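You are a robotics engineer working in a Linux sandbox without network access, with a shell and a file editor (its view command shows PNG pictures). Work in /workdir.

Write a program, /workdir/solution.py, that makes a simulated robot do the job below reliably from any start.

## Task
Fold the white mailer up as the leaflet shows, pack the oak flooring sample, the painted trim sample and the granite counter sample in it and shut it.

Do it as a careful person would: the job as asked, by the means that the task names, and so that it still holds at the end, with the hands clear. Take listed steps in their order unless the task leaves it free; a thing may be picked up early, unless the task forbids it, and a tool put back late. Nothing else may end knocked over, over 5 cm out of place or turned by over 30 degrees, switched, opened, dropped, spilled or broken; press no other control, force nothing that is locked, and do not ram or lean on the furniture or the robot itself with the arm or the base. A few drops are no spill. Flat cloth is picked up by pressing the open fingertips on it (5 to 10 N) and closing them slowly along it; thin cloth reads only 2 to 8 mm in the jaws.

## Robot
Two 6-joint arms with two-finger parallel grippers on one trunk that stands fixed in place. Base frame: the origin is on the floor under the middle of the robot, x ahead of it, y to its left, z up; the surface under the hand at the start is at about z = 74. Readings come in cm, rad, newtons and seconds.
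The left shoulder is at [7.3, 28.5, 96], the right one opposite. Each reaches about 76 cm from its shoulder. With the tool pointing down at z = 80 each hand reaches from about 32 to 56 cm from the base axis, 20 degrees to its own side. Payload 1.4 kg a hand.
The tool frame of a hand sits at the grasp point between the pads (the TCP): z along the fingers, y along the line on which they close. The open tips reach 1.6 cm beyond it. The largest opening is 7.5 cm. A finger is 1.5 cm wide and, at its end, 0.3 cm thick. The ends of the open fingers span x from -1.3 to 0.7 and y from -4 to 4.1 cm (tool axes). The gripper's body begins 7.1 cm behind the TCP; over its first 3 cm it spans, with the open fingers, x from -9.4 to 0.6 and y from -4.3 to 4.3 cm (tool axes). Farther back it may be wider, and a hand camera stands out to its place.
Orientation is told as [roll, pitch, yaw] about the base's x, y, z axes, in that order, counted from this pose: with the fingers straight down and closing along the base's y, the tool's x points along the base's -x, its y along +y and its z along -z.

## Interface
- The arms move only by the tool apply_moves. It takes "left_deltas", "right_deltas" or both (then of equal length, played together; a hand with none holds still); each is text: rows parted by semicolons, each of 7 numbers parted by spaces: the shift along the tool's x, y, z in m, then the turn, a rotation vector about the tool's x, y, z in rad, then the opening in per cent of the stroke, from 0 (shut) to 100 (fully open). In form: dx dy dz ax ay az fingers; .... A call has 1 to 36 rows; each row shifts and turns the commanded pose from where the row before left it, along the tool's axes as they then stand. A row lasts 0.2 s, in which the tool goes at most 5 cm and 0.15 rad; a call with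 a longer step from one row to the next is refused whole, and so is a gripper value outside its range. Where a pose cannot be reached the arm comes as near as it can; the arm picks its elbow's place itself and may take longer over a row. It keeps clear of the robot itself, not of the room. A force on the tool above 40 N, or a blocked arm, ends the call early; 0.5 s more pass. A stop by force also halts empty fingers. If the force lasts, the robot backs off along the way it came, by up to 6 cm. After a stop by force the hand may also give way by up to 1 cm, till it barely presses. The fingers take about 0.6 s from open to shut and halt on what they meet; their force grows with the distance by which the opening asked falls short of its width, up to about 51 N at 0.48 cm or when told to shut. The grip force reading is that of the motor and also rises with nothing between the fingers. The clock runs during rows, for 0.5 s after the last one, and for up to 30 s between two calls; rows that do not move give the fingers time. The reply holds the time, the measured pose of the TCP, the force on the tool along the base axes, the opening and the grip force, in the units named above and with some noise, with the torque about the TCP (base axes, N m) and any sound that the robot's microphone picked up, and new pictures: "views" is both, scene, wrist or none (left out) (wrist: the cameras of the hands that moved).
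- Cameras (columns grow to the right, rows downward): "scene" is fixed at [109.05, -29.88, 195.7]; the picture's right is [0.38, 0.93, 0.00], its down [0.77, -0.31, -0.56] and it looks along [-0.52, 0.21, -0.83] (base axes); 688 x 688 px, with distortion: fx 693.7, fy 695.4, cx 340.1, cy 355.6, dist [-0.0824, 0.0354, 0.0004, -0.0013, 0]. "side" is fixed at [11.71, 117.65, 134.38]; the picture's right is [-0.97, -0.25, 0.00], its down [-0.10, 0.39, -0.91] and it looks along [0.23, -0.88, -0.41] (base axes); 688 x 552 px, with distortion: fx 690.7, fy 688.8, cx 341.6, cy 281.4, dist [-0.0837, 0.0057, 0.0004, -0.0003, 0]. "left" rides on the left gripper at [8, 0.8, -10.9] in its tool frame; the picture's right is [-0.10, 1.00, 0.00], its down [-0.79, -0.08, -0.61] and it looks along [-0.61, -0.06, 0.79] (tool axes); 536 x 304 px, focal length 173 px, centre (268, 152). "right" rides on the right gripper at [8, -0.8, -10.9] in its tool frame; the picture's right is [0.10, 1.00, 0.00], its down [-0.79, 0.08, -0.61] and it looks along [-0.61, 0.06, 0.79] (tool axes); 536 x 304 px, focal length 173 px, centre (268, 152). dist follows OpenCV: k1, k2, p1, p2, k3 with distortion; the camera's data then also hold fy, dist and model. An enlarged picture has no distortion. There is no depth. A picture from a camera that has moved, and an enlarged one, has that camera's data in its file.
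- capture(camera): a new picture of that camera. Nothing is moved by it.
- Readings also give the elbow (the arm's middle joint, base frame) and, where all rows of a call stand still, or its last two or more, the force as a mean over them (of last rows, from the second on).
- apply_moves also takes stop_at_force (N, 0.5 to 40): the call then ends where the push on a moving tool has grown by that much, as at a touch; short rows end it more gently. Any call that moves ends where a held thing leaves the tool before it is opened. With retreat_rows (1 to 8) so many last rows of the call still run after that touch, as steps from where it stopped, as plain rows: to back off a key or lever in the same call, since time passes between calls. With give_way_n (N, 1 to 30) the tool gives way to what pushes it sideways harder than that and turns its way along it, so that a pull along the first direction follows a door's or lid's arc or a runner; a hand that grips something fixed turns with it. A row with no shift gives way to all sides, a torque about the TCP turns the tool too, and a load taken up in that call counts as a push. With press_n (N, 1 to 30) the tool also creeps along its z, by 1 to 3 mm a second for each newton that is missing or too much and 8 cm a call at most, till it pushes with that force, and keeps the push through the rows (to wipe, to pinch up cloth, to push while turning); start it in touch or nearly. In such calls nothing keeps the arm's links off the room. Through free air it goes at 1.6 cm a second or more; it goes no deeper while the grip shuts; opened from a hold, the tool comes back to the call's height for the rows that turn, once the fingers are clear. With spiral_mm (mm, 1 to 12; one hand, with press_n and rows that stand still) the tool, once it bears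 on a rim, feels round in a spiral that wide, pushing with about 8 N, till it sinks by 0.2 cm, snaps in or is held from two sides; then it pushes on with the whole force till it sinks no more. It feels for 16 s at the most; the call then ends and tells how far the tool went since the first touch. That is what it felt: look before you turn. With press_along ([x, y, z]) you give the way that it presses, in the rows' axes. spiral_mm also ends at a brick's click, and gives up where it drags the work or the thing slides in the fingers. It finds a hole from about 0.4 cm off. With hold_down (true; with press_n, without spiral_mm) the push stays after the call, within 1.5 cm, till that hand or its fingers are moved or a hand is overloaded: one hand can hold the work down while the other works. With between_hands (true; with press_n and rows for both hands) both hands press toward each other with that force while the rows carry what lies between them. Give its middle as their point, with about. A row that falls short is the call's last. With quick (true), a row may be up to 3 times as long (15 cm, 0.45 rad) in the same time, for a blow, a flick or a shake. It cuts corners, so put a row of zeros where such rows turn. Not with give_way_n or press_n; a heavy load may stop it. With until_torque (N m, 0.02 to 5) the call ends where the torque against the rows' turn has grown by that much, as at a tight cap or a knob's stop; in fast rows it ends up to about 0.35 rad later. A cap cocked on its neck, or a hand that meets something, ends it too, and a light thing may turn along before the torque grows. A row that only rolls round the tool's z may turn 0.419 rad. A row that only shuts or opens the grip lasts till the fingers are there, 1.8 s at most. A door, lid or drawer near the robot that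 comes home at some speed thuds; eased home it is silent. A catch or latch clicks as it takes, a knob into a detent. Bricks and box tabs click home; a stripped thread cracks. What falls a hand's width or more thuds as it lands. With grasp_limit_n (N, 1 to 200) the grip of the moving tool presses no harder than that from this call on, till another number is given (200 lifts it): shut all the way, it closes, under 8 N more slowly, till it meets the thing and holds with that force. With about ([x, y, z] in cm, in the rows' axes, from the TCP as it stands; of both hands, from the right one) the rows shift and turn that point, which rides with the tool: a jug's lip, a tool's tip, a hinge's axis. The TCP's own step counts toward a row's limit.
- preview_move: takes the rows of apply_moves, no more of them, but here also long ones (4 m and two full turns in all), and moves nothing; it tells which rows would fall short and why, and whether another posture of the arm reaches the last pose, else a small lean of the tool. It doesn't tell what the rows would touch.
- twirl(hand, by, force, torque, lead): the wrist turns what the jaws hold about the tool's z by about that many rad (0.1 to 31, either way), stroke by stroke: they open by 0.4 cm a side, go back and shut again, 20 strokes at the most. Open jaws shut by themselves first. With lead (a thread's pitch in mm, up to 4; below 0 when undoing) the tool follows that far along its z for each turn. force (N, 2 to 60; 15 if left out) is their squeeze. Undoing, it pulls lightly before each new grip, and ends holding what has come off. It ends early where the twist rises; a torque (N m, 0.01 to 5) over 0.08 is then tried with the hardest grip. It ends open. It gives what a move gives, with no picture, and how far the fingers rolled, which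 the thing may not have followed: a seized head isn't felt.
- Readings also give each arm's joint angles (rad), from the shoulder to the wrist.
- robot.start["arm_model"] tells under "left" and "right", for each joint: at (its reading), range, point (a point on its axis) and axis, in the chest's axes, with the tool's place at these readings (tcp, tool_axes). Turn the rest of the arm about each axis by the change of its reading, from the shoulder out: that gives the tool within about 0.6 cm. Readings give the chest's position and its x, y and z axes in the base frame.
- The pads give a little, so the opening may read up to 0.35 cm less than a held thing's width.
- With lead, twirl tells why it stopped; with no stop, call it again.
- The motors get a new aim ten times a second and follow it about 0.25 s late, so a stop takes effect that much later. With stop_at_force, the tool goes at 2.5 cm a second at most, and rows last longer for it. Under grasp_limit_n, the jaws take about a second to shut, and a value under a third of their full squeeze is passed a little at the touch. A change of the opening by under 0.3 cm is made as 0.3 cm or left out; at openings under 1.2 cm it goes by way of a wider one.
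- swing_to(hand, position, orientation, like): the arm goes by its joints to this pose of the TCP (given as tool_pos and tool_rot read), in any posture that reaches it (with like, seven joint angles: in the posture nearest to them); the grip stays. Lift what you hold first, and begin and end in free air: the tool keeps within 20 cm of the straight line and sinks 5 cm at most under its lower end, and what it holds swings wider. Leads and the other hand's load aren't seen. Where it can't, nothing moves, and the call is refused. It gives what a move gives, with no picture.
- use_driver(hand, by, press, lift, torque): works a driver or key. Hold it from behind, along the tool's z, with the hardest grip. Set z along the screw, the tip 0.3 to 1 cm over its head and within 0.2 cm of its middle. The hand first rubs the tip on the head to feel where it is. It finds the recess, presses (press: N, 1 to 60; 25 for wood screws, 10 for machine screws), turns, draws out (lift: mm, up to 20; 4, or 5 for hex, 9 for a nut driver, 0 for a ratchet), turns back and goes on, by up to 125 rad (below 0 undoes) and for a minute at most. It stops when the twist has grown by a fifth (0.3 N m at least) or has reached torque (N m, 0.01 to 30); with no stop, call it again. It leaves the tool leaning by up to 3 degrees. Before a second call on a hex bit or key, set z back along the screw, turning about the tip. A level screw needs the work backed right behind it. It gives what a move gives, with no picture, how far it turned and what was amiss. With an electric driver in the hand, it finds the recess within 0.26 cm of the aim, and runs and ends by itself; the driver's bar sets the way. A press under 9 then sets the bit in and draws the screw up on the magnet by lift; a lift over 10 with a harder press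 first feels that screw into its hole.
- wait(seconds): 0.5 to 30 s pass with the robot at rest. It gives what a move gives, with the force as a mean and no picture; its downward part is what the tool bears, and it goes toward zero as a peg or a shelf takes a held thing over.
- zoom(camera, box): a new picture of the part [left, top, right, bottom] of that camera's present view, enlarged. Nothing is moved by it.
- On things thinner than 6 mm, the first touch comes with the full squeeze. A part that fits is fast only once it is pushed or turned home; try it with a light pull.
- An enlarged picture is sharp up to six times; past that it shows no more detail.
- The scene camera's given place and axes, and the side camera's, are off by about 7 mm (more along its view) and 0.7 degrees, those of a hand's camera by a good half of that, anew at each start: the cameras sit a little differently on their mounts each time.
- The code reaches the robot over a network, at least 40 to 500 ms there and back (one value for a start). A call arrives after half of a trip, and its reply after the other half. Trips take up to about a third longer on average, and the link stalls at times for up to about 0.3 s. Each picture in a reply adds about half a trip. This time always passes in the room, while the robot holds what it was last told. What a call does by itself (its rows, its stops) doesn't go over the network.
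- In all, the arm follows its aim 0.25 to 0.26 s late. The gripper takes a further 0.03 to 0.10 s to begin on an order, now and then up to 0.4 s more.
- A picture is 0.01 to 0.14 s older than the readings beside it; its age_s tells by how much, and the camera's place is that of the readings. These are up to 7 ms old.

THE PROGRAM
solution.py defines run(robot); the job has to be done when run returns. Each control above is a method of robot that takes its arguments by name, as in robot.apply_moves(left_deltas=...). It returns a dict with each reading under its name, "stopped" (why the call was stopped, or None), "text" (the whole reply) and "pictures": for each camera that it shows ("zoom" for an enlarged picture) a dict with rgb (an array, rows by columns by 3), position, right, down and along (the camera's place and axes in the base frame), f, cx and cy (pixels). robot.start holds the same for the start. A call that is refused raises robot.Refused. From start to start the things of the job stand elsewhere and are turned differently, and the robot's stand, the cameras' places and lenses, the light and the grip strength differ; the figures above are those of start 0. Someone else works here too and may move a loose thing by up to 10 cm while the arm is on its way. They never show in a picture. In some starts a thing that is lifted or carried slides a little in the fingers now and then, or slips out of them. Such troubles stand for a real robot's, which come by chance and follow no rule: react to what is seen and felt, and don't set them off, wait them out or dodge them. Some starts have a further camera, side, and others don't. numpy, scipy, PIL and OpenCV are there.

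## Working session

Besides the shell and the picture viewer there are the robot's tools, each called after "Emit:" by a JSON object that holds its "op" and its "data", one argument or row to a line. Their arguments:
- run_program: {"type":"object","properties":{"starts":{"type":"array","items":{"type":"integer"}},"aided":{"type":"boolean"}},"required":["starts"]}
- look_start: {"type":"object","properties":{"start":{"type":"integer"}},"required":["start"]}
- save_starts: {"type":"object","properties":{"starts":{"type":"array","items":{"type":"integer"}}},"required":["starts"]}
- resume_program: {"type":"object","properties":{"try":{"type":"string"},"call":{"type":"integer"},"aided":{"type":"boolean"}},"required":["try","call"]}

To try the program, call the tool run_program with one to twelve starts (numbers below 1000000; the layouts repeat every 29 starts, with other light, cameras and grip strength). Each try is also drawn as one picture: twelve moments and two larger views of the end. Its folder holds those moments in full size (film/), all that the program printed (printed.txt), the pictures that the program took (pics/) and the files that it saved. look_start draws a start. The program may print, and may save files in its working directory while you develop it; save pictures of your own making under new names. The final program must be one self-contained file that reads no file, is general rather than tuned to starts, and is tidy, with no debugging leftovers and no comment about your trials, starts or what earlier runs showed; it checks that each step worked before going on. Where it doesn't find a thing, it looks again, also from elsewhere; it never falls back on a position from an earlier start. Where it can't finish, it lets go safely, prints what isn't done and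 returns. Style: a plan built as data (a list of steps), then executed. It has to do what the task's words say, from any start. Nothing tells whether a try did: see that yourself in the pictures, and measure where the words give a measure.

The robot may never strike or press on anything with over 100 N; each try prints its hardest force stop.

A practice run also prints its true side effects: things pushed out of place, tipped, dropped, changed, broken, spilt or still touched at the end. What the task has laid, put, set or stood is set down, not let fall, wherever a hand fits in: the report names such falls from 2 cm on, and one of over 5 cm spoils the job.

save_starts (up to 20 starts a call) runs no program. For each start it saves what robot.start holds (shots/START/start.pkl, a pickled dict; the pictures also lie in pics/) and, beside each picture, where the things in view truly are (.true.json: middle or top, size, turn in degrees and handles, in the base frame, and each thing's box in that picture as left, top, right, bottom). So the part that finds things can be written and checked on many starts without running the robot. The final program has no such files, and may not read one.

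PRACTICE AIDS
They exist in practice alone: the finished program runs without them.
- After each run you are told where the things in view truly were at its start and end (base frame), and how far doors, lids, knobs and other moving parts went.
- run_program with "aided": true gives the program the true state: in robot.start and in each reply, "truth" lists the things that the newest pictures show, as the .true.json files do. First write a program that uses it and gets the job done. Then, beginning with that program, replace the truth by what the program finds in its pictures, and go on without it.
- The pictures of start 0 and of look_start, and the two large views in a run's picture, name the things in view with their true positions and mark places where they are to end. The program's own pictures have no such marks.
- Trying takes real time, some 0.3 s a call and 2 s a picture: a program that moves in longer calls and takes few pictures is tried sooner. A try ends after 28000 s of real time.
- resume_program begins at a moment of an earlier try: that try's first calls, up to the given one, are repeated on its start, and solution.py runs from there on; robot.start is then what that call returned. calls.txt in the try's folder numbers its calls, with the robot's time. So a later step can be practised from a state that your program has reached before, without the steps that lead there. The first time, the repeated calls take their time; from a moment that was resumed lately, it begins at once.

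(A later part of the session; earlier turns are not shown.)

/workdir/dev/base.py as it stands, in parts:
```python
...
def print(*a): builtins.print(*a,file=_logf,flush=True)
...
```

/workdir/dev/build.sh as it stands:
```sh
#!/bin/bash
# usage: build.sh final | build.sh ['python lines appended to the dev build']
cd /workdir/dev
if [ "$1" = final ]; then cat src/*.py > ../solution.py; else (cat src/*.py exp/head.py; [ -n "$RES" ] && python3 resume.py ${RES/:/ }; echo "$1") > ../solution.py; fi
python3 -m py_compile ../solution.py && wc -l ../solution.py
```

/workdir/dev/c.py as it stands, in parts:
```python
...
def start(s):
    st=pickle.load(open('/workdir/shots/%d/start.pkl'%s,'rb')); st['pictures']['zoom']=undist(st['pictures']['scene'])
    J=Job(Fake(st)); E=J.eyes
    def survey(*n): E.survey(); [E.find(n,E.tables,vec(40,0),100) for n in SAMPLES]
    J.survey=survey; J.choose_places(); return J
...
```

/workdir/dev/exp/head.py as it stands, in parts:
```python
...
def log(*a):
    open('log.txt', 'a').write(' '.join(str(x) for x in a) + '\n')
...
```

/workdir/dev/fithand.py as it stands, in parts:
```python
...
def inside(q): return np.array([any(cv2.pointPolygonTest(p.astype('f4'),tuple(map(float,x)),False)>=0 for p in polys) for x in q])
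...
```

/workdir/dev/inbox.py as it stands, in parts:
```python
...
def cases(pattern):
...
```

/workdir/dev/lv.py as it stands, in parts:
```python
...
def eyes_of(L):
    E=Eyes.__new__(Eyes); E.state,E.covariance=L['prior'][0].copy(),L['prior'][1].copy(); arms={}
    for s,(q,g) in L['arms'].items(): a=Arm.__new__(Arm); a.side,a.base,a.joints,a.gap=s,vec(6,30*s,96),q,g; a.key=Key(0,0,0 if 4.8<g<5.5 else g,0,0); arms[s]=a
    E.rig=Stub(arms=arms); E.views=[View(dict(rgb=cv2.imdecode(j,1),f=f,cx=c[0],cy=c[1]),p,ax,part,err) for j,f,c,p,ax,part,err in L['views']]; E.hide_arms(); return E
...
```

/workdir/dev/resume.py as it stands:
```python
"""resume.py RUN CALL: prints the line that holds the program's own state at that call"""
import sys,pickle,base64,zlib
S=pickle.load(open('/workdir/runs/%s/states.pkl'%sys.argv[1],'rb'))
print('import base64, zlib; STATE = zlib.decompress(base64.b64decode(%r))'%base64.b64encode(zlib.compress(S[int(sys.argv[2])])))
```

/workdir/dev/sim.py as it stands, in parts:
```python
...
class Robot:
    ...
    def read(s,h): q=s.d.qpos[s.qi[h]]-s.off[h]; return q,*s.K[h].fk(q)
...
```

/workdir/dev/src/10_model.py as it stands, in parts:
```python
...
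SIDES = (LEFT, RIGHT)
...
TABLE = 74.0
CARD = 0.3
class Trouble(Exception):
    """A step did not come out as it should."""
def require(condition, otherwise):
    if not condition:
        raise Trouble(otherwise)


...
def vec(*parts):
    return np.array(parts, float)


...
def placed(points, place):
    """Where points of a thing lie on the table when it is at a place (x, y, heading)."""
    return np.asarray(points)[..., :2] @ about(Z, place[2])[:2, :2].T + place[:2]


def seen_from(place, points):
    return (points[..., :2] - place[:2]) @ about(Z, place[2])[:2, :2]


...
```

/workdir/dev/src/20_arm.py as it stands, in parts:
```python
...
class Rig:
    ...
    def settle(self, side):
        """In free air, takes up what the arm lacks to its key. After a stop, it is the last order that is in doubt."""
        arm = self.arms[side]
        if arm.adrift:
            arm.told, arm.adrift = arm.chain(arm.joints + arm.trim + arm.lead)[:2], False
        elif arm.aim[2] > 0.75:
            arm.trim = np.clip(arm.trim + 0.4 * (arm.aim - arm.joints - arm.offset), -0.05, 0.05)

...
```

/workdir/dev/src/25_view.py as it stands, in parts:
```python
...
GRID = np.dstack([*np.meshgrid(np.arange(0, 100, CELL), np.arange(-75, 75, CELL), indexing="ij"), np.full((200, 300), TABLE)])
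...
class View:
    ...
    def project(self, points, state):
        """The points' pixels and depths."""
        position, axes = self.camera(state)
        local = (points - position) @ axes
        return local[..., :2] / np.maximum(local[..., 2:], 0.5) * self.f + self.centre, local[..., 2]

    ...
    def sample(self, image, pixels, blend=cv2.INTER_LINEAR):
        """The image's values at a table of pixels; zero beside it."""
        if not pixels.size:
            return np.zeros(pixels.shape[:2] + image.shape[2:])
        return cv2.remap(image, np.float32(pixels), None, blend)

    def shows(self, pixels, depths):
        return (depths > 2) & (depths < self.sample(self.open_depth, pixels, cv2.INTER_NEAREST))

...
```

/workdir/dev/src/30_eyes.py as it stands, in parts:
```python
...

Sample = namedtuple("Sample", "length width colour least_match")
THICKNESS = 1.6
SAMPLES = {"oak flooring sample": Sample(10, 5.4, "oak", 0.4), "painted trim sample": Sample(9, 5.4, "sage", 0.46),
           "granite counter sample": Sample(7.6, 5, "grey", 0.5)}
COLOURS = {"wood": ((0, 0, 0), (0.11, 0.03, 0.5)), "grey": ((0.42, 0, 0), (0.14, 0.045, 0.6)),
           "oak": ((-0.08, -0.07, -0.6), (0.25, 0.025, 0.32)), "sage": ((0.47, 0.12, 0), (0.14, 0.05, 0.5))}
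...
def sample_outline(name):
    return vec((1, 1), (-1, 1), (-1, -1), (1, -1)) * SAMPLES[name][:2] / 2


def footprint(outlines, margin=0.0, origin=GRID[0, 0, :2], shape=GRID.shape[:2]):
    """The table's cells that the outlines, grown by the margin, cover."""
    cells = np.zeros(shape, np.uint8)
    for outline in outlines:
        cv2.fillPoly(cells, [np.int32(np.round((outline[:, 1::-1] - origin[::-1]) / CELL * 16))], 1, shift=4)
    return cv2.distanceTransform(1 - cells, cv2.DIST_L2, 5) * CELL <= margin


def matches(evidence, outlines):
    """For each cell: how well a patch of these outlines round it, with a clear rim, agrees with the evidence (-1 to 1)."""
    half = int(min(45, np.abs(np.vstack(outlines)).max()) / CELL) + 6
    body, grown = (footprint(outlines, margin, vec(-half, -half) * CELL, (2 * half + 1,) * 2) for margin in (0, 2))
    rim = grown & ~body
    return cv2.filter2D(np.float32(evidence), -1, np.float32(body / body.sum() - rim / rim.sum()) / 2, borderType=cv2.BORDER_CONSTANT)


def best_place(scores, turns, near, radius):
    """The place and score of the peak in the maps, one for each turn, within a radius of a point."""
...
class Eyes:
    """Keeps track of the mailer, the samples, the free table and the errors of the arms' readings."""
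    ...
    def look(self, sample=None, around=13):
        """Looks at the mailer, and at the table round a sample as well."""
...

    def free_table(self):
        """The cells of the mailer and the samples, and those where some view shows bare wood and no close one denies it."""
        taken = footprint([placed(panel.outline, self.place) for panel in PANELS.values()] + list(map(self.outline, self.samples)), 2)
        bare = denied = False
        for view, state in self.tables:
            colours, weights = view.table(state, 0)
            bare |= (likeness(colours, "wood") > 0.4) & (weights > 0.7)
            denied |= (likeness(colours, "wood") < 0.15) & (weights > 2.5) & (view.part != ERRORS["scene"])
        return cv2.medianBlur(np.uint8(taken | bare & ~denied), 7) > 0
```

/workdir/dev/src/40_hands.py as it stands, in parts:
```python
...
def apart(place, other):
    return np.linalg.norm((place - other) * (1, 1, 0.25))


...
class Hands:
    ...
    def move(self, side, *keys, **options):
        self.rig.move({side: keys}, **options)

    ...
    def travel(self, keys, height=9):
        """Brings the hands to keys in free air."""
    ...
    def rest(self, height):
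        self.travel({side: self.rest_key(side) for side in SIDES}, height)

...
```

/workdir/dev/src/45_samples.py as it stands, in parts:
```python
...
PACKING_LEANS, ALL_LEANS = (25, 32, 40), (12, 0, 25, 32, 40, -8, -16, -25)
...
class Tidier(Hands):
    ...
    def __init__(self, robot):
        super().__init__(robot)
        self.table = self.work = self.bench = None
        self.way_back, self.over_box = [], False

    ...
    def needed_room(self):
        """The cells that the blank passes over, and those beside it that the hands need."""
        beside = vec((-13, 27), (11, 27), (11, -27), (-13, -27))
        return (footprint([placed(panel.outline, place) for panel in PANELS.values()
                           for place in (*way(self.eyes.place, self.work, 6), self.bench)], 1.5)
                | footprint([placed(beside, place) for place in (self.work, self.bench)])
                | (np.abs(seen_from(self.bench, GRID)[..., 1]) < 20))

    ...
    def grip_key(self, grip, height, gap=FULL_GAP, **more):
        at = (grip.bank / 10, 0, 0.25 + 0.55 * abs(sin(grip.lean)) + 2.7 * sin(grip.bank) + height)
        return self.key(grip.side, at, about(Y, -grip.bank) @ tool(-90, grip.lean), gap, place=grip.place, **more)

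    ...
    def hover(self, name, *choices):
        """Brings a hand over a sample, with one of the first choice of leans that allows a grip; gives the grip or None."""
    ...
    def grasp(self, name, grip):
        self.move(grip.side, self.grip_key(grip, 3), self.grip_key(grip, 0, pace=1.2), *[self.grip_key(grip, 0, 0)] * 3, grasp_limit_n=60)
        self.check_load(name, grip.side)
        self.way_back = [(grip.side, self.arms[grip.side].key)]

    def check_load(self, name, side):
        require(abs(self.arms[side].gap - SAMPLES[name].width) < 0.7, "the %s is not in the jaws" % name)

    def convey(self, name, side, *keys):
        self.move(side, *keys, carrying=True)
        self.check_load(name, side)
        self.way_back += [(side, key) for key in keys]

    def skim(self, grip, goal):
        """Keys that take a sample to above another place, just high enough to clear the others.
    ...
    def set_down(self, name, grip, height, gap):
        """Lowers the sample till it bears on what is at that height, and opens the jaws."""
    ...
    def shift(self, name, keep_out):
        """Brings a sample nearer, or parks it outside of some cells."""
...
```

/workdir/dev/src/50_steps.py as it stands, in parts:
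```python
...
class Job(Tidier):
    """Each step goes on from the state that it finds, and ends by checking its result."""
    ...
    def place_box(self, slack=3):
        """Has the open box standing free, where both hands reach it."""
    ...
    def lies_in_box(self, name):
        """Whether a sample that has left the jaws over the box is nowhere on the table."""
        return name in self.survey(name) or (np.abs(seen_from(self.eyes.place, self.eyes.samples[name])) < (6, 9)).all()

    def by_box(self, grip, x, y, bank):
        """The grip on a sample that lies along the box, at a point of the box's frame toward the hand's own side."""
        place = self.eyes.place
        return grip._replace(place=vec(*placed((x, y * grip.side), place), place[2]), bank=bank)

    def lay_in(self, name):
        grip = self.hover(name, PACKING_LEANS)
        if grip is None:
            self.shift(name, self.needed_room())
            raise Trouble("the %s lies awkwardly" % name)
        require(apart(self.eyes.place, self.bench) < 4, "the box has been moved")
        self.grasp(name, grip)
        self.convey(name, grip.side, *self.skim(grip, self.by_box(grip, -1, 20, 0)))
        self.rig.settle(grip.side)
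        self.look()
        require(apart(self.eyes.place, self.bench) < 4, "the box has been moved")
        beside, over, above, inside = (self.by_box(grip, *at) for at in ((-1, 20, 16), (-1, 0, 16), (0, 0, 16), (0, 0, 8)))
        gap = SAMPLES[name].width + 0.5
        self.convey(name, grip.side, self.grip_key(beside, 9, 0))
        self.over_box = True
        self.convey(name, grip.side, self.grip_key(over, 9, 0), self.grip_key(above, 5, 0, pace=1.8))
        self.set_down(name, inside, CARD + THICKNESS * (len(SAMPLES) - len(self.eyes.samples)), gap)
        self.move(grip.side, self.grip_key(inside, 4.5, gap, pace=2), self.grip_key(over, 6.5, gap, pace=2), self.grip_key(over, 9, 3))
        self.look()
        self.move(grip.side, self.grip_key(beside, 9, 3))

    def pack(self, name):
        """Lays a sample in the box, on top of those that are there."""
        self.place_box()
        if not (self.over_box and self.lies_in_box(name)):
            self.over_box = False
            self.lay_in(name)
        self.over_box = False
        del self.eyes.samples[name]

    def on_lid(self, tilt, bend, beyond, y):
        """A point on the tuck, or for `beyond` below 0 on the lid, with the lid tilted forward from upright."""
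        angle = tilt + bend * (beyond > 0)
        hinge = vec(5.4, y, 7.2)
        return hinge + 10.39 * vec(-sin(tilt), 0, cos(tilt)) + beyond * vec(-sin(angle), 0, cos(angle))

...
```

View /workdir/pics/m.png

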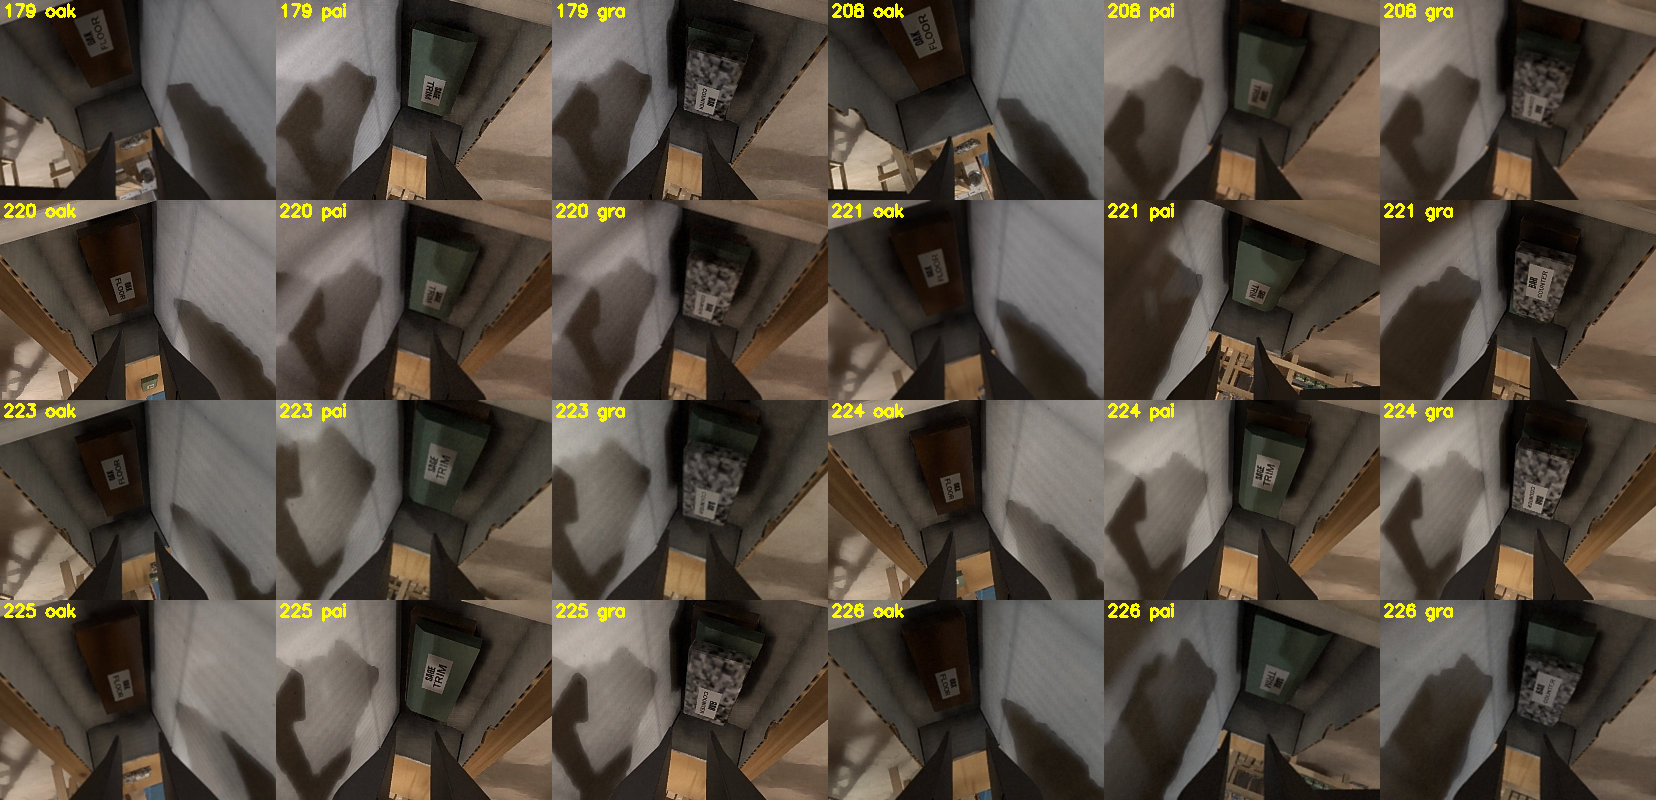

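```bash
cd /workdir/dev; sed -n 75,120p src/25_view.py; cat > ib2.py <<'EOF'
from inbox import *
C=list(cases(sys.argv[1])); rows=[]; out=[]
for run,L,side,name,true in C:
    E=eyes_of(L); E.state=L['state']; view=E.views[SIDES.index(side)]; k=list(SAMPLES).index(name)
    h=CARD+THICKNESS*(k+0.65)
    px,dp=view.project(GRID+h*Z,E.state); col=view.sample(view.colours,px); shown=view.shows(px,dp)
    loc=seen_from(E.place,GRID); box=(np.abs(loc)<(5.2,8.5)).all(2)&shown
    body=footprint([placed(placed(sample_outline(name),true+(0,0,90)),E.place)]); rim=footprint([placed(placed(sample_outline(name),true+(0,0,90)),E.place)],2)&~body
    np.set_printoptions(precision=2)
    print(run[9:],name[:3],true,'body',np.median(col[body&box],0),'rim',np.median(col[rim&box],0),'diff',np.median(col[body&box],0)-np.median(col[rim&box],0), 'sd',col[rim&box].std(0))
EOF
python3 ib2.py '072_*' | sort -k2,2
```

```text
CELL = 0.5
GRID = np.dstack([*np.meshgrid(np.arange(0, 100, CELL), np.arange(-75, 75, CELL), indexing="ij"), np.full((200, 300), TABLE)])
Sight = namedtuple("Sight", "marks pixels depths normals steps slopes")
Sight.__doc__ = "The marks in view: their pixels and depths, the edges' normals, the pixels in a step and the steps per unit of the state."


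class View:
    """An undistorted picture and its camera, whose place is corrected by one part of the state."""

    def __init__(self, picture, position, axes, part, errors):
        self.rgb, self.f, self.centre = picture["rgb"], picture["f"], vec(picture["cx"], picture["cy"])
        self.position, self.axes, self.part, self.errors = position, axes, part, errors
        red, green, blue = cv2.split(np.log(cv2.GaussianBlur(np.float32(self.rgb), (0, 0), 0.7) + 12))
        self.features = np.dstack([blue - red, blue])
        self.colours = np.dstack([blue - red, green - 0.6 * red - 0.4 * blue, green])
        self.open_depth = np.pad(np.full(np.subtract(self.rgb.shape[:2], 2), 400, np.float32), 1)

    def camera(self, state):
        spin, shift = np.split(state[self.part] @ self.errors, 2)
        return self.position + cross(spin, self.position) + shift, rotation(spin) @ self.axes

    def project(self, points, state):
        """The points' pixels and depths."""
        position, axes = self.camera(state)
        local = (points - position) @ axes
        return local[..., :2] / np.maximum(local[..., 2:], 0.5) * self.f + self.centre, local[..., 2]

    def hide(self, solids, state, margin):
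        """Leaves out what lies behind the solids."""
        for solid in solids:
            pixels, depths = self.project(solid, state)
            if depths.max() > 1:
                hull, covered = cv2.convexHull(np.int32(pixels)), np.zeros(self.open_depth.shape, np.uint8)
                cv2.fillConvexPoly(covered, hull, 1)
                cv2.polylines(covered, [hull], True, 1, int(min(40, 5 + 2 * margin * self.f / np.abs(depths).mean())))
                np.minimum(self.open_depth, depths.min() - 1.5, out=self.open_depth, where=covered > 0)

    def sample(self, image, pixels, blend=cv2.INTER_LINEAR):
        """The image's values at a table of pixels; zero beside it."""
        if not pixels.size:
            return np.zeros(pixels.shape[:2] + image.shape[2:])
        return cv2.remap(image, np.float32(pixels), None, blend)

    def shows(self, pixels, depths):
        return (depths > 2) & (depths < self.sample(self.open_depth, pixels, cv2.INTER_NEAREST))

179 gra [ 0.21 -0.29  1.  ] body [-0.11 -0.02  4.29] rim [-0.16 -0.02  3.55] diff [ 0.05 -0.01  0.74] sd [0.1  0.04 0.47]
208 gra [0.2 0.  2. ] body [-0.18 -0.03  4.22] rim [-0.25 -0.02  3.68] diff [ 0.07 -0.01  0.54] sd [0.1  0.05 0.5 ]
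220 gra [ 0.49 -0.31  0.  ] body [-0.2  -0.03  4.33] rim [-0.24 -0.03  3.67] diff [0.04 0.   0.66] sd [0.11 0.04 0.51]
221 gra [ 0.4 -0.5  2. ] body [-0.2  -0.02  4.31] rim [-0.25 -0.01  3.53] diff [ 0.05 -0.01  0.78] sd [0.12 0.04 0.51]
223 gra [0.41 0.29 2.  ] body [-0.12 -0.    4.31] rim [-0.19  0.    3.74] diff [ 0.07 -0.01  0.57] sd [0.09 0.05 0.47]
224 gra [ 0.79 -0.31  0.  ] body [-0.16 -0.02  4.43] rim [-0.26 -0.01  3.74] diff [ 0.09 -0.01  0.68] sd [0.12 0.04 0.57]
225 gra [ 0.7  -0.01 -1.  ] body [-0.17 -0.03  4.34] rim [-0.24 -0.02  3.91] diff [ 0.07 -0.01  0.43] sd [0.08 0.05 0.56]
226 gra [ 0.83  0.77 -1.  ] body [-0.08 -0.01  4.24] rim [-0.15 -0.    3.69] diff [ 0.07 -0.01  0.55] sd [0.09 0.05 0.44]
179 oak [0.98 0.92 1.  ] body [-0.69 -0.06  3.33] rim [-0.18 -0.02  3.8 ] diff [-0.51 -0.04 -0.47] sd [0.07 0.01 0.36]
208 oak [ 1.02 -1.08  3.  ] body [-0.62 -0.05  3.45] rim [-0.18 -0.01  3.68] diff [-0.45 -0.04 -0.24] sd [0.1  0.02 0.36]
220 oak [1.01 0.28 2.  ] body [-0.68 -0.07  3.55] rim [-0.26 -0.02  4.09] diff [-0.43 -0.05 -0.53] sd [0.07 0.02 0.57]
221 oak [ 1.    0.08 -1.  ] body [-0.71 -0.07  3.29] rim [-0.2  -0.02  3.65] diff [-0.51 -0.05 -0.36] sd [0.1  0.02 0.38]
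223 oak [ 1.19 -0.42  0.  ] body [-0.58 -0.04  3.38] rim [-0.21 -0.    3.62] diff [-0.37 -0.04 -0.24] sd [0.07 0.02 0.49]
224 oak [ 1.09 -0.32 -1.  ] body [-0.71 -0.06  3.51] rim [-0.25 -0.01  3.79] diff [-0.46 -0.05 -0.29] sd [0.06 0.02 0.5 ]
225 oak [ 1.29 -0.32  1.  ] body [-0.63 -0.06  3.54] rim [-0.24 -0.01  3.86] diff [-0.4  -0.04 -0.33] sd [0.06 0.02 0.49]
226 oak [0.9  0.07 0.  ] body [-0.66 -0.06  3.33] rim [-0.2  -0.    3.63] diff [-0.46 -0.06 -0.3 ] sd [0.08 0.02 0.43]
179 pai [ 0.41 -0.39  1.  ] body [-0.15  0.09  4.19] rim [-0.18 -0.02  3.79] diff [0.03 0.11 0.39] sd [0.08 0.03 0.47]
208 pai [0.4  0.01 0.  ] body [-0.25  0.08  4.02] rim [-0.28 -0.02  3.6 ] diff [0.03 0.1  0.42] sd [0.14 0.05 0.42]
220 pai [ 0.69 -0.31 -1.  ] body [-0.23  0.08  4.15] rim [-0.29 -0.03  3.76] diff [0.06 0.12 0.39] sd [0.09 0.04 0.49]
221 pai [ 0.8  1.1 -2. ] body [-0.21  0.09  4.29] rim [-0.24 -0.01  3.73] diff [0.04 0.11 0.56] sd [0.1  0.05 0.48]
223 pai [ 0.79 -0.51 -1.  ] body [-0.15  0.11  4.02] rim [-0.21  0.    3.77] diff [0.07 0.1  0.25] sd [0.1  0.04 0.47]
224 pai [ 0.81  0.29 -1.  ] body [-0.18  0.1   4.19] rim [-0.26 -0.01  3.79] diff [0.08 0.11 0.4 ] sd [0.12 0.03 0.5 ]
225 pai [ 0.69 -0.41 -2.  ] body [-0.19  0.09  4.14] rim [-0.27 -0.02  3.77] diff [0.08 0.11 0.36] sd [0.08 0.04 0.54]
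226 pai [ 0.98 -0.63  0.  ] body [-0.09  0.11  4.05] rim [-0.2   0.    3.85] diff [0.11 0.11 0.2 ] sd [0.08 0.03 0.48]
```

```bash
cd /workdir/dev; python3 - <<'EOF'
p='src/30_eyes.py'; s=open(p).read()
old=s[s.index('Sample = namedtuple'):s.index('COLOURS = {')]
new='''Sample = namedtuple("Sample", "length width colour least_match contrast")
Sample.__doc__ = "A sample's size, its look beside the table's wood, and how its colour stands out from the box's shaded inside."
THICKNESS = 1.6
SAMPLES = {"oak flooring sample": Sample(10, 5.4, "oak", 0.4, (-2.4, 0, 0)),
           "painted trim sample": Sample(9, 5.4, "sage", 0.46, (0, 9, 0)),
           "granite counter sample": Sample(7.6, 5, "grey", 0.5, (2, -4, 1.4))}
'''
s=s.replace(old,new)
s=s.replace('''    def free_table(self):''','''    def find_in_box(self, name, side, height):
        """Where a hand's camera shows a sample that lies at a height in the box, in the box's frame; or None."""
        view, cells = self.views[SIDES.index(side)], GRID + (height + 0.65 * THICKNESS) * Z
        pixels, depths = view.project(cells, self.state)
        at_rim = cells + (view.position - cells) * (TABLE + 7.2 - cells[..., 2:]) / (view.position[2] - cells[..., 2:])
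        shown = view.shows(pixels, depths) & (np.abs(seen_from(self.place, np.array([cells, at_rim]))) < (5.2, 8.5)).all((0, 3))
        if shown.sum() < 200:
            return None
        contrast = view.sample(view.colours, pixels) @ SAMPLES[name].contrast
        evidence = shown * np.clip(2 * (contrast - np.percentile(contrast[shown], 35)) - 1, -1, 1)
        turns = self.place[2] + np.arange(70, 111, 5)
        place, score = best_place([matches(evidence, [placed(sample_outline(name), (0, 0, turn))]) for turn in turns], turns, self.place, 5)
        self.score = score
        return seen_from(self.place, place) if score > 0.25 else None

    def free_table(self):''')
open(p,'w').write(s)
EOF
grep -n "def seen_from" -A5 src/10_model.py; grep -n "def placed" -A5 src/10_model.py; head -5 vlib.py
cat > ib3.py <<'EOF'
from inbox import *
np.set_printoptions(precision=1); prev={}
for run,L,side,name,true in cases(sys.argv[1]):
    E=eyes_of(L); E.state=L['state']; k=list(SAMPLES).index(name); r=E.find_in_box(name,side,CARD+THICKNESS*k); s=E.score; neg=[]
    for j,o in enumerate(SAMPLES):
        if j>k: E.find_in_box(o,side,CARD+THICKNESS*j); neg.append('%s %.2f'%(o[:3],E.score))
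    print(run[9:],name[:3],'true',true,'err',None if r is None else r-true[:2],'%.2f'%s,'| absent:',*neg)
EOF
python3 ib3.py '072_*' | sort -k2,2
```

```text
82:def seen_from(place, points):
83-    return (points[..., :2] - place[:2]) @ about(Z, place[2])[:2, :2]
84-
85-
86-# ---------------------------------------------------------------- the blank
87-
77:def placed(points, place):
78-    """Where points of a thing lie on the table when it is at a place (x, y, heading)."""
79-    return np.asarray(points)[..., :2] @ about(Z, place[2])[:2, :2].T + place[:2]
80-
81-
82-def seen_from(place, points):
import sys,os,time,glob,pickle,json; sys.path.insert(0,'/workdir/dev')
def log(*a): print(*a)
exec(''.join(open('/workdir/dev/src/'+f).read() for f in('10_model.py','20_arm.py','25_view.py','30_eyes.py','40_hands.py','45_samples.py')))
np.set_printoptions(suppress=True,precision=2,linewidth=200)
def looks(run):
179 gra true [ 0.2 -0.3  1. ] err [-0.   0.6] 0.60 | absent:
208 gra true [0.2 0.  2. ] err [-0.   0.8] 0.54 | absent:
220 gra true [ 0.5 -0.3  0. ] err [-0.2  0.8] 0.57 | absent:
221 gra true [ 0.4 -0.5  2. ] err [-0.3  0.5] 0.66 | absent:
223 gra true [0.4 0.3 2. ] err [-0.2  0.4] 0.60 | absent:
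224 gra true [ 0.8 -0.3  0. ] err [0.1 0.3] 0.56 | absent:
225 gra true [ 0.7 -0.  -1. ] err [0.4 0.6] 0.58 | absent:
226 gra true [ 0.8  0.8 -1. ] err [-0.   0.5] 0.55 | absent:
179 oak true [1.  0.9 1. ] err [-0.1 -0.6] 0.48 | absent: pai -0.00 gra 0.18
208 oak true [ 1.  -1.1  3. ] err [-0.1 -0.5] 0.50 | absent: pai 0.02 gra 0.21
220 oak true [1.  0.3 2. ] err [-0.2 -0.4] 0.56 | absent: pai 0.04 gra 0.32
221 oak true [ 1.   0.1 -1. ] err [ 0.1 -0.3] 0.67 | absent: pai 0.03 gra 0.27
223 oak true [ 1.2 -0.4  0. ] err [-0.5 -0.3] 0.57 | absent: pai 0.03 gra 0.30
224 oak true [ 1.1 -0.3 -1. ] err [-0.4 -0.3] 0.60 | absent: pai 0.04 gra 0.34
225 oak true [ 1.3 -0.3  1. ] err [-0.2 -0.3] 0.54 | absent: pai 0.03 gra 0.32
226 oak true [0.9 0.1 0. ] err [-0.2 -0.4] 0.58 | absent: pai 0.04 gra 0.31
179 pai true [ 0.4 -0.4  1. ] err [0.2 0.3] 0.61 | absent: gra 0.31
208 pai true [0.4 0.  0. ] err [0.1 0.4] 0.60 | absent: gra 0.25
220 pai true [ 0.7 -0.3 -1. ] err [0.1 0.5] 0.65 | absent: gra 0.20
221 pai true [ 0.8  1.1 -2. ] err [ 0.2 -0. ] 0.55 | absent: gra 0.26
223 pai true [ 0.8 -0.5 -1. ] err [-0.1  0.4] 0.55 | absent: gra 0.24
224 pai true [ 0.8  0.3 -1. ] err [-0.   0.2] 0.61 | absent: gra 0.19
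225 pai true [ 0.7 -0.4 -2. ] err [-0.1  0.1] 0.70 | absent: gra 0.15
226 pai true [ 1.  -0.6  0. ] err [-0.2  0.6] 0.55 | absent: gra 0.19
```

```bash
cd /workdir/dev; grep -n "over_box\|way_back" src/*.py | cut -c1-150; python3 - <<'EOF'
p='src/30_eyes.py'; s=open(p).read()
s=s.replace("GRID + (height + 0.65 * THICKNESS) * Z","GRID + (height + 0.9 * THICKNESS) * Z").replace("if score > 0.25 else None","if score > 0.38 else None")
open(p,'w').write(s)

p='src/50_steps.py'; s=open(p).read()
old=s[s.index("    def by_box(self"):s.index("    def on_lid(self")]
new='''    def by_box(self, grip, x, y, bank):
        """The grip on a sample that lies along the box, at a point of the box's frame toward the hand's own side."""
        place = self.eyes.place
        return grip._replace(place=vec(*placed((x, y * grip.side), place), place[2]), bank=bank)

    def passing_key(self, grip, y, gap):
        """The key with which a hand passes over the box's walls, clear of the standing lid."""
        return self.grip_key(self.by_box(grip, -1, y, 16), 9, gap)

    def stack_height(self):
        return CARD + THICKNESS * (len(SAMPLES) - len(self.eyes.samples))

    def leave_in_box(self, name, grip):
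        inside, gap = self.by_box(grip, 0, 0, 8), SAMPLES[name].width + 0.5
        self.set_down(name, inside, self.stack_height(), gap)
        self.move(grip.side, self.grip_key(inside, 4.5, gap, pace=2), self.grip_key(self.by_box(grip, -1, 0, 16), 6.5, gap, pace=2))

    def lay_in(self, name):
        grip = self.hover(name, PACKING_LEANS)
        if grip is None:
            self.shift(name, self.needed_room())
            raise Trouble("the %s lies awkwardly" % name)
        require(apart(self.eyes.place, self.bench) < 4, "the box has been moved")
        self.grasp(name, grip)
        self.convey(name, grip.side, *self.skim(grip, self.by_box(grip, -1, 20, 0)))
        self.rig.settle(grip.side)
        self.look()
        require(apart(self.eyes.place, self.bench) < 4, "the box has been moved")
        self.convey(name, grip.side, self.passing_key(grip, 20, 0))
        self.grip_over_box = grip._replace(lean=PACKING_LEANS[0])
        self.convey(name, grip.side, self.passing_key(grip, 0, 0), self.grip_key(self.by_box(grip, 0, 0, 16), 5, 0, pace=1.8))
        self.leave_in_box(name, grip)

    def centre(self, name, grip):
        """Looks for a sample in the box, and takes it to the middle if a wing of the lid would come down on it."""
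        height, gap = self.stack_height(), SAMPLES[name].width + 1.3
        for _ in range(3):
            self.move(grip.side, self.passing_key(grip, 0, 3))
            self.look()
            found = self.eyes.find_in_box(name, grip.side, height)
            require(found is not None or self.attempt, "the %s does not show in the box" % name)
            if found is None or abs(found[1]) + SAMPLES[name].length / 2 < 7.1 or self.attempt > 3:
                return self.move(grip.side, self.passing_key(grip, 20, 3))
            there = self.by_box(grip, min(found[0], 1.3) - 0.8, np.clip(found[1], -3, 3) * grip.side, 8)
            self.move(grip.side, self.grip_key(there, height + 2.5, gap, pace=1.8), self.grip_key(there, height, gap, pace=1),
                      *[self.grip_key(there, height, 0)] * 3, self.grip_key(there, height + 1, 0, pace=1), grasp_limit_n=60)
            self.check_load(name, grip.side)
            self.leave_in_box(name, grip)
        raise Trouble("the %s lies where a wing would come down on it" % name)

    def pack(self, name):
        """Lays a sample in the box, on top of those that are there."""
        self.place_box()
        if self.grip_over_box and self.lies_in_box(name):
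            self.rest(10)
            self.travel({self.grip_over_box.side: self.passing_key(self.grip_over_box, 20, 3)})
        else:
            self.grip_over_box = None
            self.lay_in(name)
        self.centre(name, self.grip_over_box)
        self.grip_over_box = None
        del self.eyes.samples[name]

'''
s=s.replace(old,new); open(p,'w').write(s)

p='src/45_samples.py'; s=open(p).read()
s=s.replace("""        self.table = self.work = self.bench = None
        self.way_back, self.over_box = [], False""","""        self.table = self.work = self.bench = self.grip_over_box = None
        self.way_back = []""")
s=s.replace("            self.over_box = False\n","            self.grip_over_box = None\n")
s=s.replace("        self.way_back += [(side, key) for key in keys]\n","        if self.way_back:\n            self.way_back += [(side, key) for key in keys]\n")
open(p,'w').write(s)
EOF
python3 ib3.py '072_*' | sort -k2,2 | cut -c1-90; sed -i '/self.score = score/d' src/30_eyes.py; grep -n "over_box" src/*.py | cut -c1-120
```

```text
src/45_samples.py:59:        self.way_back, self.over_box = [], False
src/45_samples.py:172:        self.way_back = [(grip.side, self.arms[grip.side].key)]
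src/45_samples.py:180:        self.way_back += [(side, key) for key in keys]
src/45_samples.py:209:        self.way_back = []
src/45_samples.py:214:        keys, self.way_back = self.way_back, []
src/45_samples.py:217:            self.over_box = False
src/50_steps.py:337:        self.over_box = True
src/50_steps.py:347:        if not (self.over_box and self.lies_in_box(name)):
src/50_steps.py:348:            self.over_box = False
src/50_steps.py:350:        self.over_box = False
179 gra true [ 0.2 -0.3  1. ] err [0.1 0.1] 0.55 | absent:
208 gra true [0.2 0.  2. ] err [-0.4  0.4] 0.51 | absent:
220 gra true [ 0.5 -0.3  0. ] err [-0.3  0.4] 0.52 | absent:
221 gra true [ 0.4 -0.5  2. ] err [-0.2  0. ] 0.60 | absent:
223 gra true [0.4 0.3 2. ] err [-0.2 -0.1] 0.54 | absent:
224 gra true [ 0.8 -0.3  0. ] err [ 0.1 -0.1] 0.53 | absent:
225 gra true [ 0.7 -0.  -1. ] err [0.4 0.3] 0.53 | absent:
226 gra true [ 0.8  0.8 -1. ] err [-0.3 -0. ] 0.49 | absent:
179 oak true [1.  0.9 1. ] err [-0.2 -0. ] 0.48 | absent: pai -0.00 gra 0.18
208 oak true [ 1.  -1.1  3. ] err [-0.1 -0.1] 0.49 | absent: pai 0.02 gra 0.20
220 oak true [1.  0.3 2. ] err [-0.2  0.1] 0.56 | absent: pai 0.03 gra 0.30
221 oak true [ 1.   0.1 -1. ] err [ 0.1 -0.1] 0.63 | absent: pai 0.03 gra 0.27
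223 oak true [ 1.2 -0.4  0. ] err [-0.5  0.2] 0.57 | absent: pai 0.03 gra 0.28
224 oak true [ 1.1 -0.3 -1. ] err [-0.4 -0.2] 0.60 | absent: pai 0.03 gra 0.31
225 oak true [ 1.3 -0.3  1. ] err [-0.3 -0. ] 0.53 | absent: pai 0.02 gra 0.28
226 oak true [0.9 0.1 0. ] err [-0.2 -0.1] 0.59 | absent: pai 0.03 gra 0.30
179 pai true [ 0.4 -0.4  1. ] err [ 0.1 -0.1] 0.63 | absent: gra 0.27
208 pai true [0.4 0.  0. ] err [-0.  -0.1] 0.63 | absent: gra 0.23
220 pai true [ 0.7 -0.3 -1. ] err [0.1 0.2] 0.66 | absent: gra 0.22
221 pai true [ 0.8  1.1 -2. ] err [ 0.  -0.7] 0.58 | absent: gra 0.28
223 pai true [ 0.8 -0.5 -1. ] err [-0.1 -0. ] 0.56 | absent: gra 0.25
224 pai true [ 0.8  0.3 -1. ] err [-0.2 -0.2] 0.61 | absent: gra 0.19
225 pai true [ 0.7 -0.4 -2. ] err [-0.1 -0.1] 0.70 | absent: gra 0.17
226 pai true [ 1.  -0.6  0. ] err [-0.2  0.1] 0.54 | absent: gra 0.16
src/45_samples.py:58:        self.table = self.work = self.bench = self.grip_over_box = None
src/45_samples.py:218:            self.grip_over_box = None
src/50_steps.py:347:        self.grip_over_box = grip._replace(lean=PACKING_LEANS[0])
src/50_steps.py:371:        if self.grip_over_box and self.lies_in_box(name):
src/50_steps.py:373:            self.travel({self.grip_over_box.side: self.passing_key(self.grip_over_box, 20, 3)})
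src/50_steps.py:375:            self.grip_over_box = None
src/50_steps.py:377:        self.centre(name, self.grip_over_box)
src/50_steps.py:378:        self.grip_over_box = None
```

```bash
cd /workdir/dev; cat >> exp/head.py <<'EOF'
_fib = Eyes.find_in_box
def fib(self, name, side, height):
    r = _fib(self, name, side, height); T = self.rig.robot.T; t, b = T.get(name, (0, None))[1], T.get('white mailer', (0, None))[1]
    log('     in box', name[:5], r, *(['true', seen_from(vec(*b['centre'][:2], b['yaw'] + 90), vec(*t['centre'][:2])), 'z %.1f' % t['centre'][2], 'tilt', t.get('tilt')] if t and b else [])); return r
Eyes.find_in_box = fib
EOF
cat > exp/off.py <<'EOF'
_leave, _by, done_off = Job.leave_in_box, Job.by_box, set()
def leave(self, name, grip):
    if name in done_off: return _leave(self, name, grip)
    done_off.add(name); k = list(SAMPLES).index(name); sign = (-1) ** (k + int(abs(self.rig.robot.start['left_tool_pos'][0]) * 100)) if grip.lean < 30 else -1
    off = sign * (2.7, 3.0, 3.6)[k]; log('     OFF', name[:5], off * grip.side)
    self.by_box = lambda g, x, y, b: _by(self, g, x, y + off, b)
    try:
        self.convey(name, grip.side, self.grip_key(self.by_box(grip, 0, 0, 16), 5, 0, pace=1.8)); _leave(self, name, grip)
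    finally: del self.by_box
Job.leave_in_box = leave
TRIES = 5
EOF
./build.sh "$(cat exp/off.py)"
```

```text
2102 ../solution.py
```

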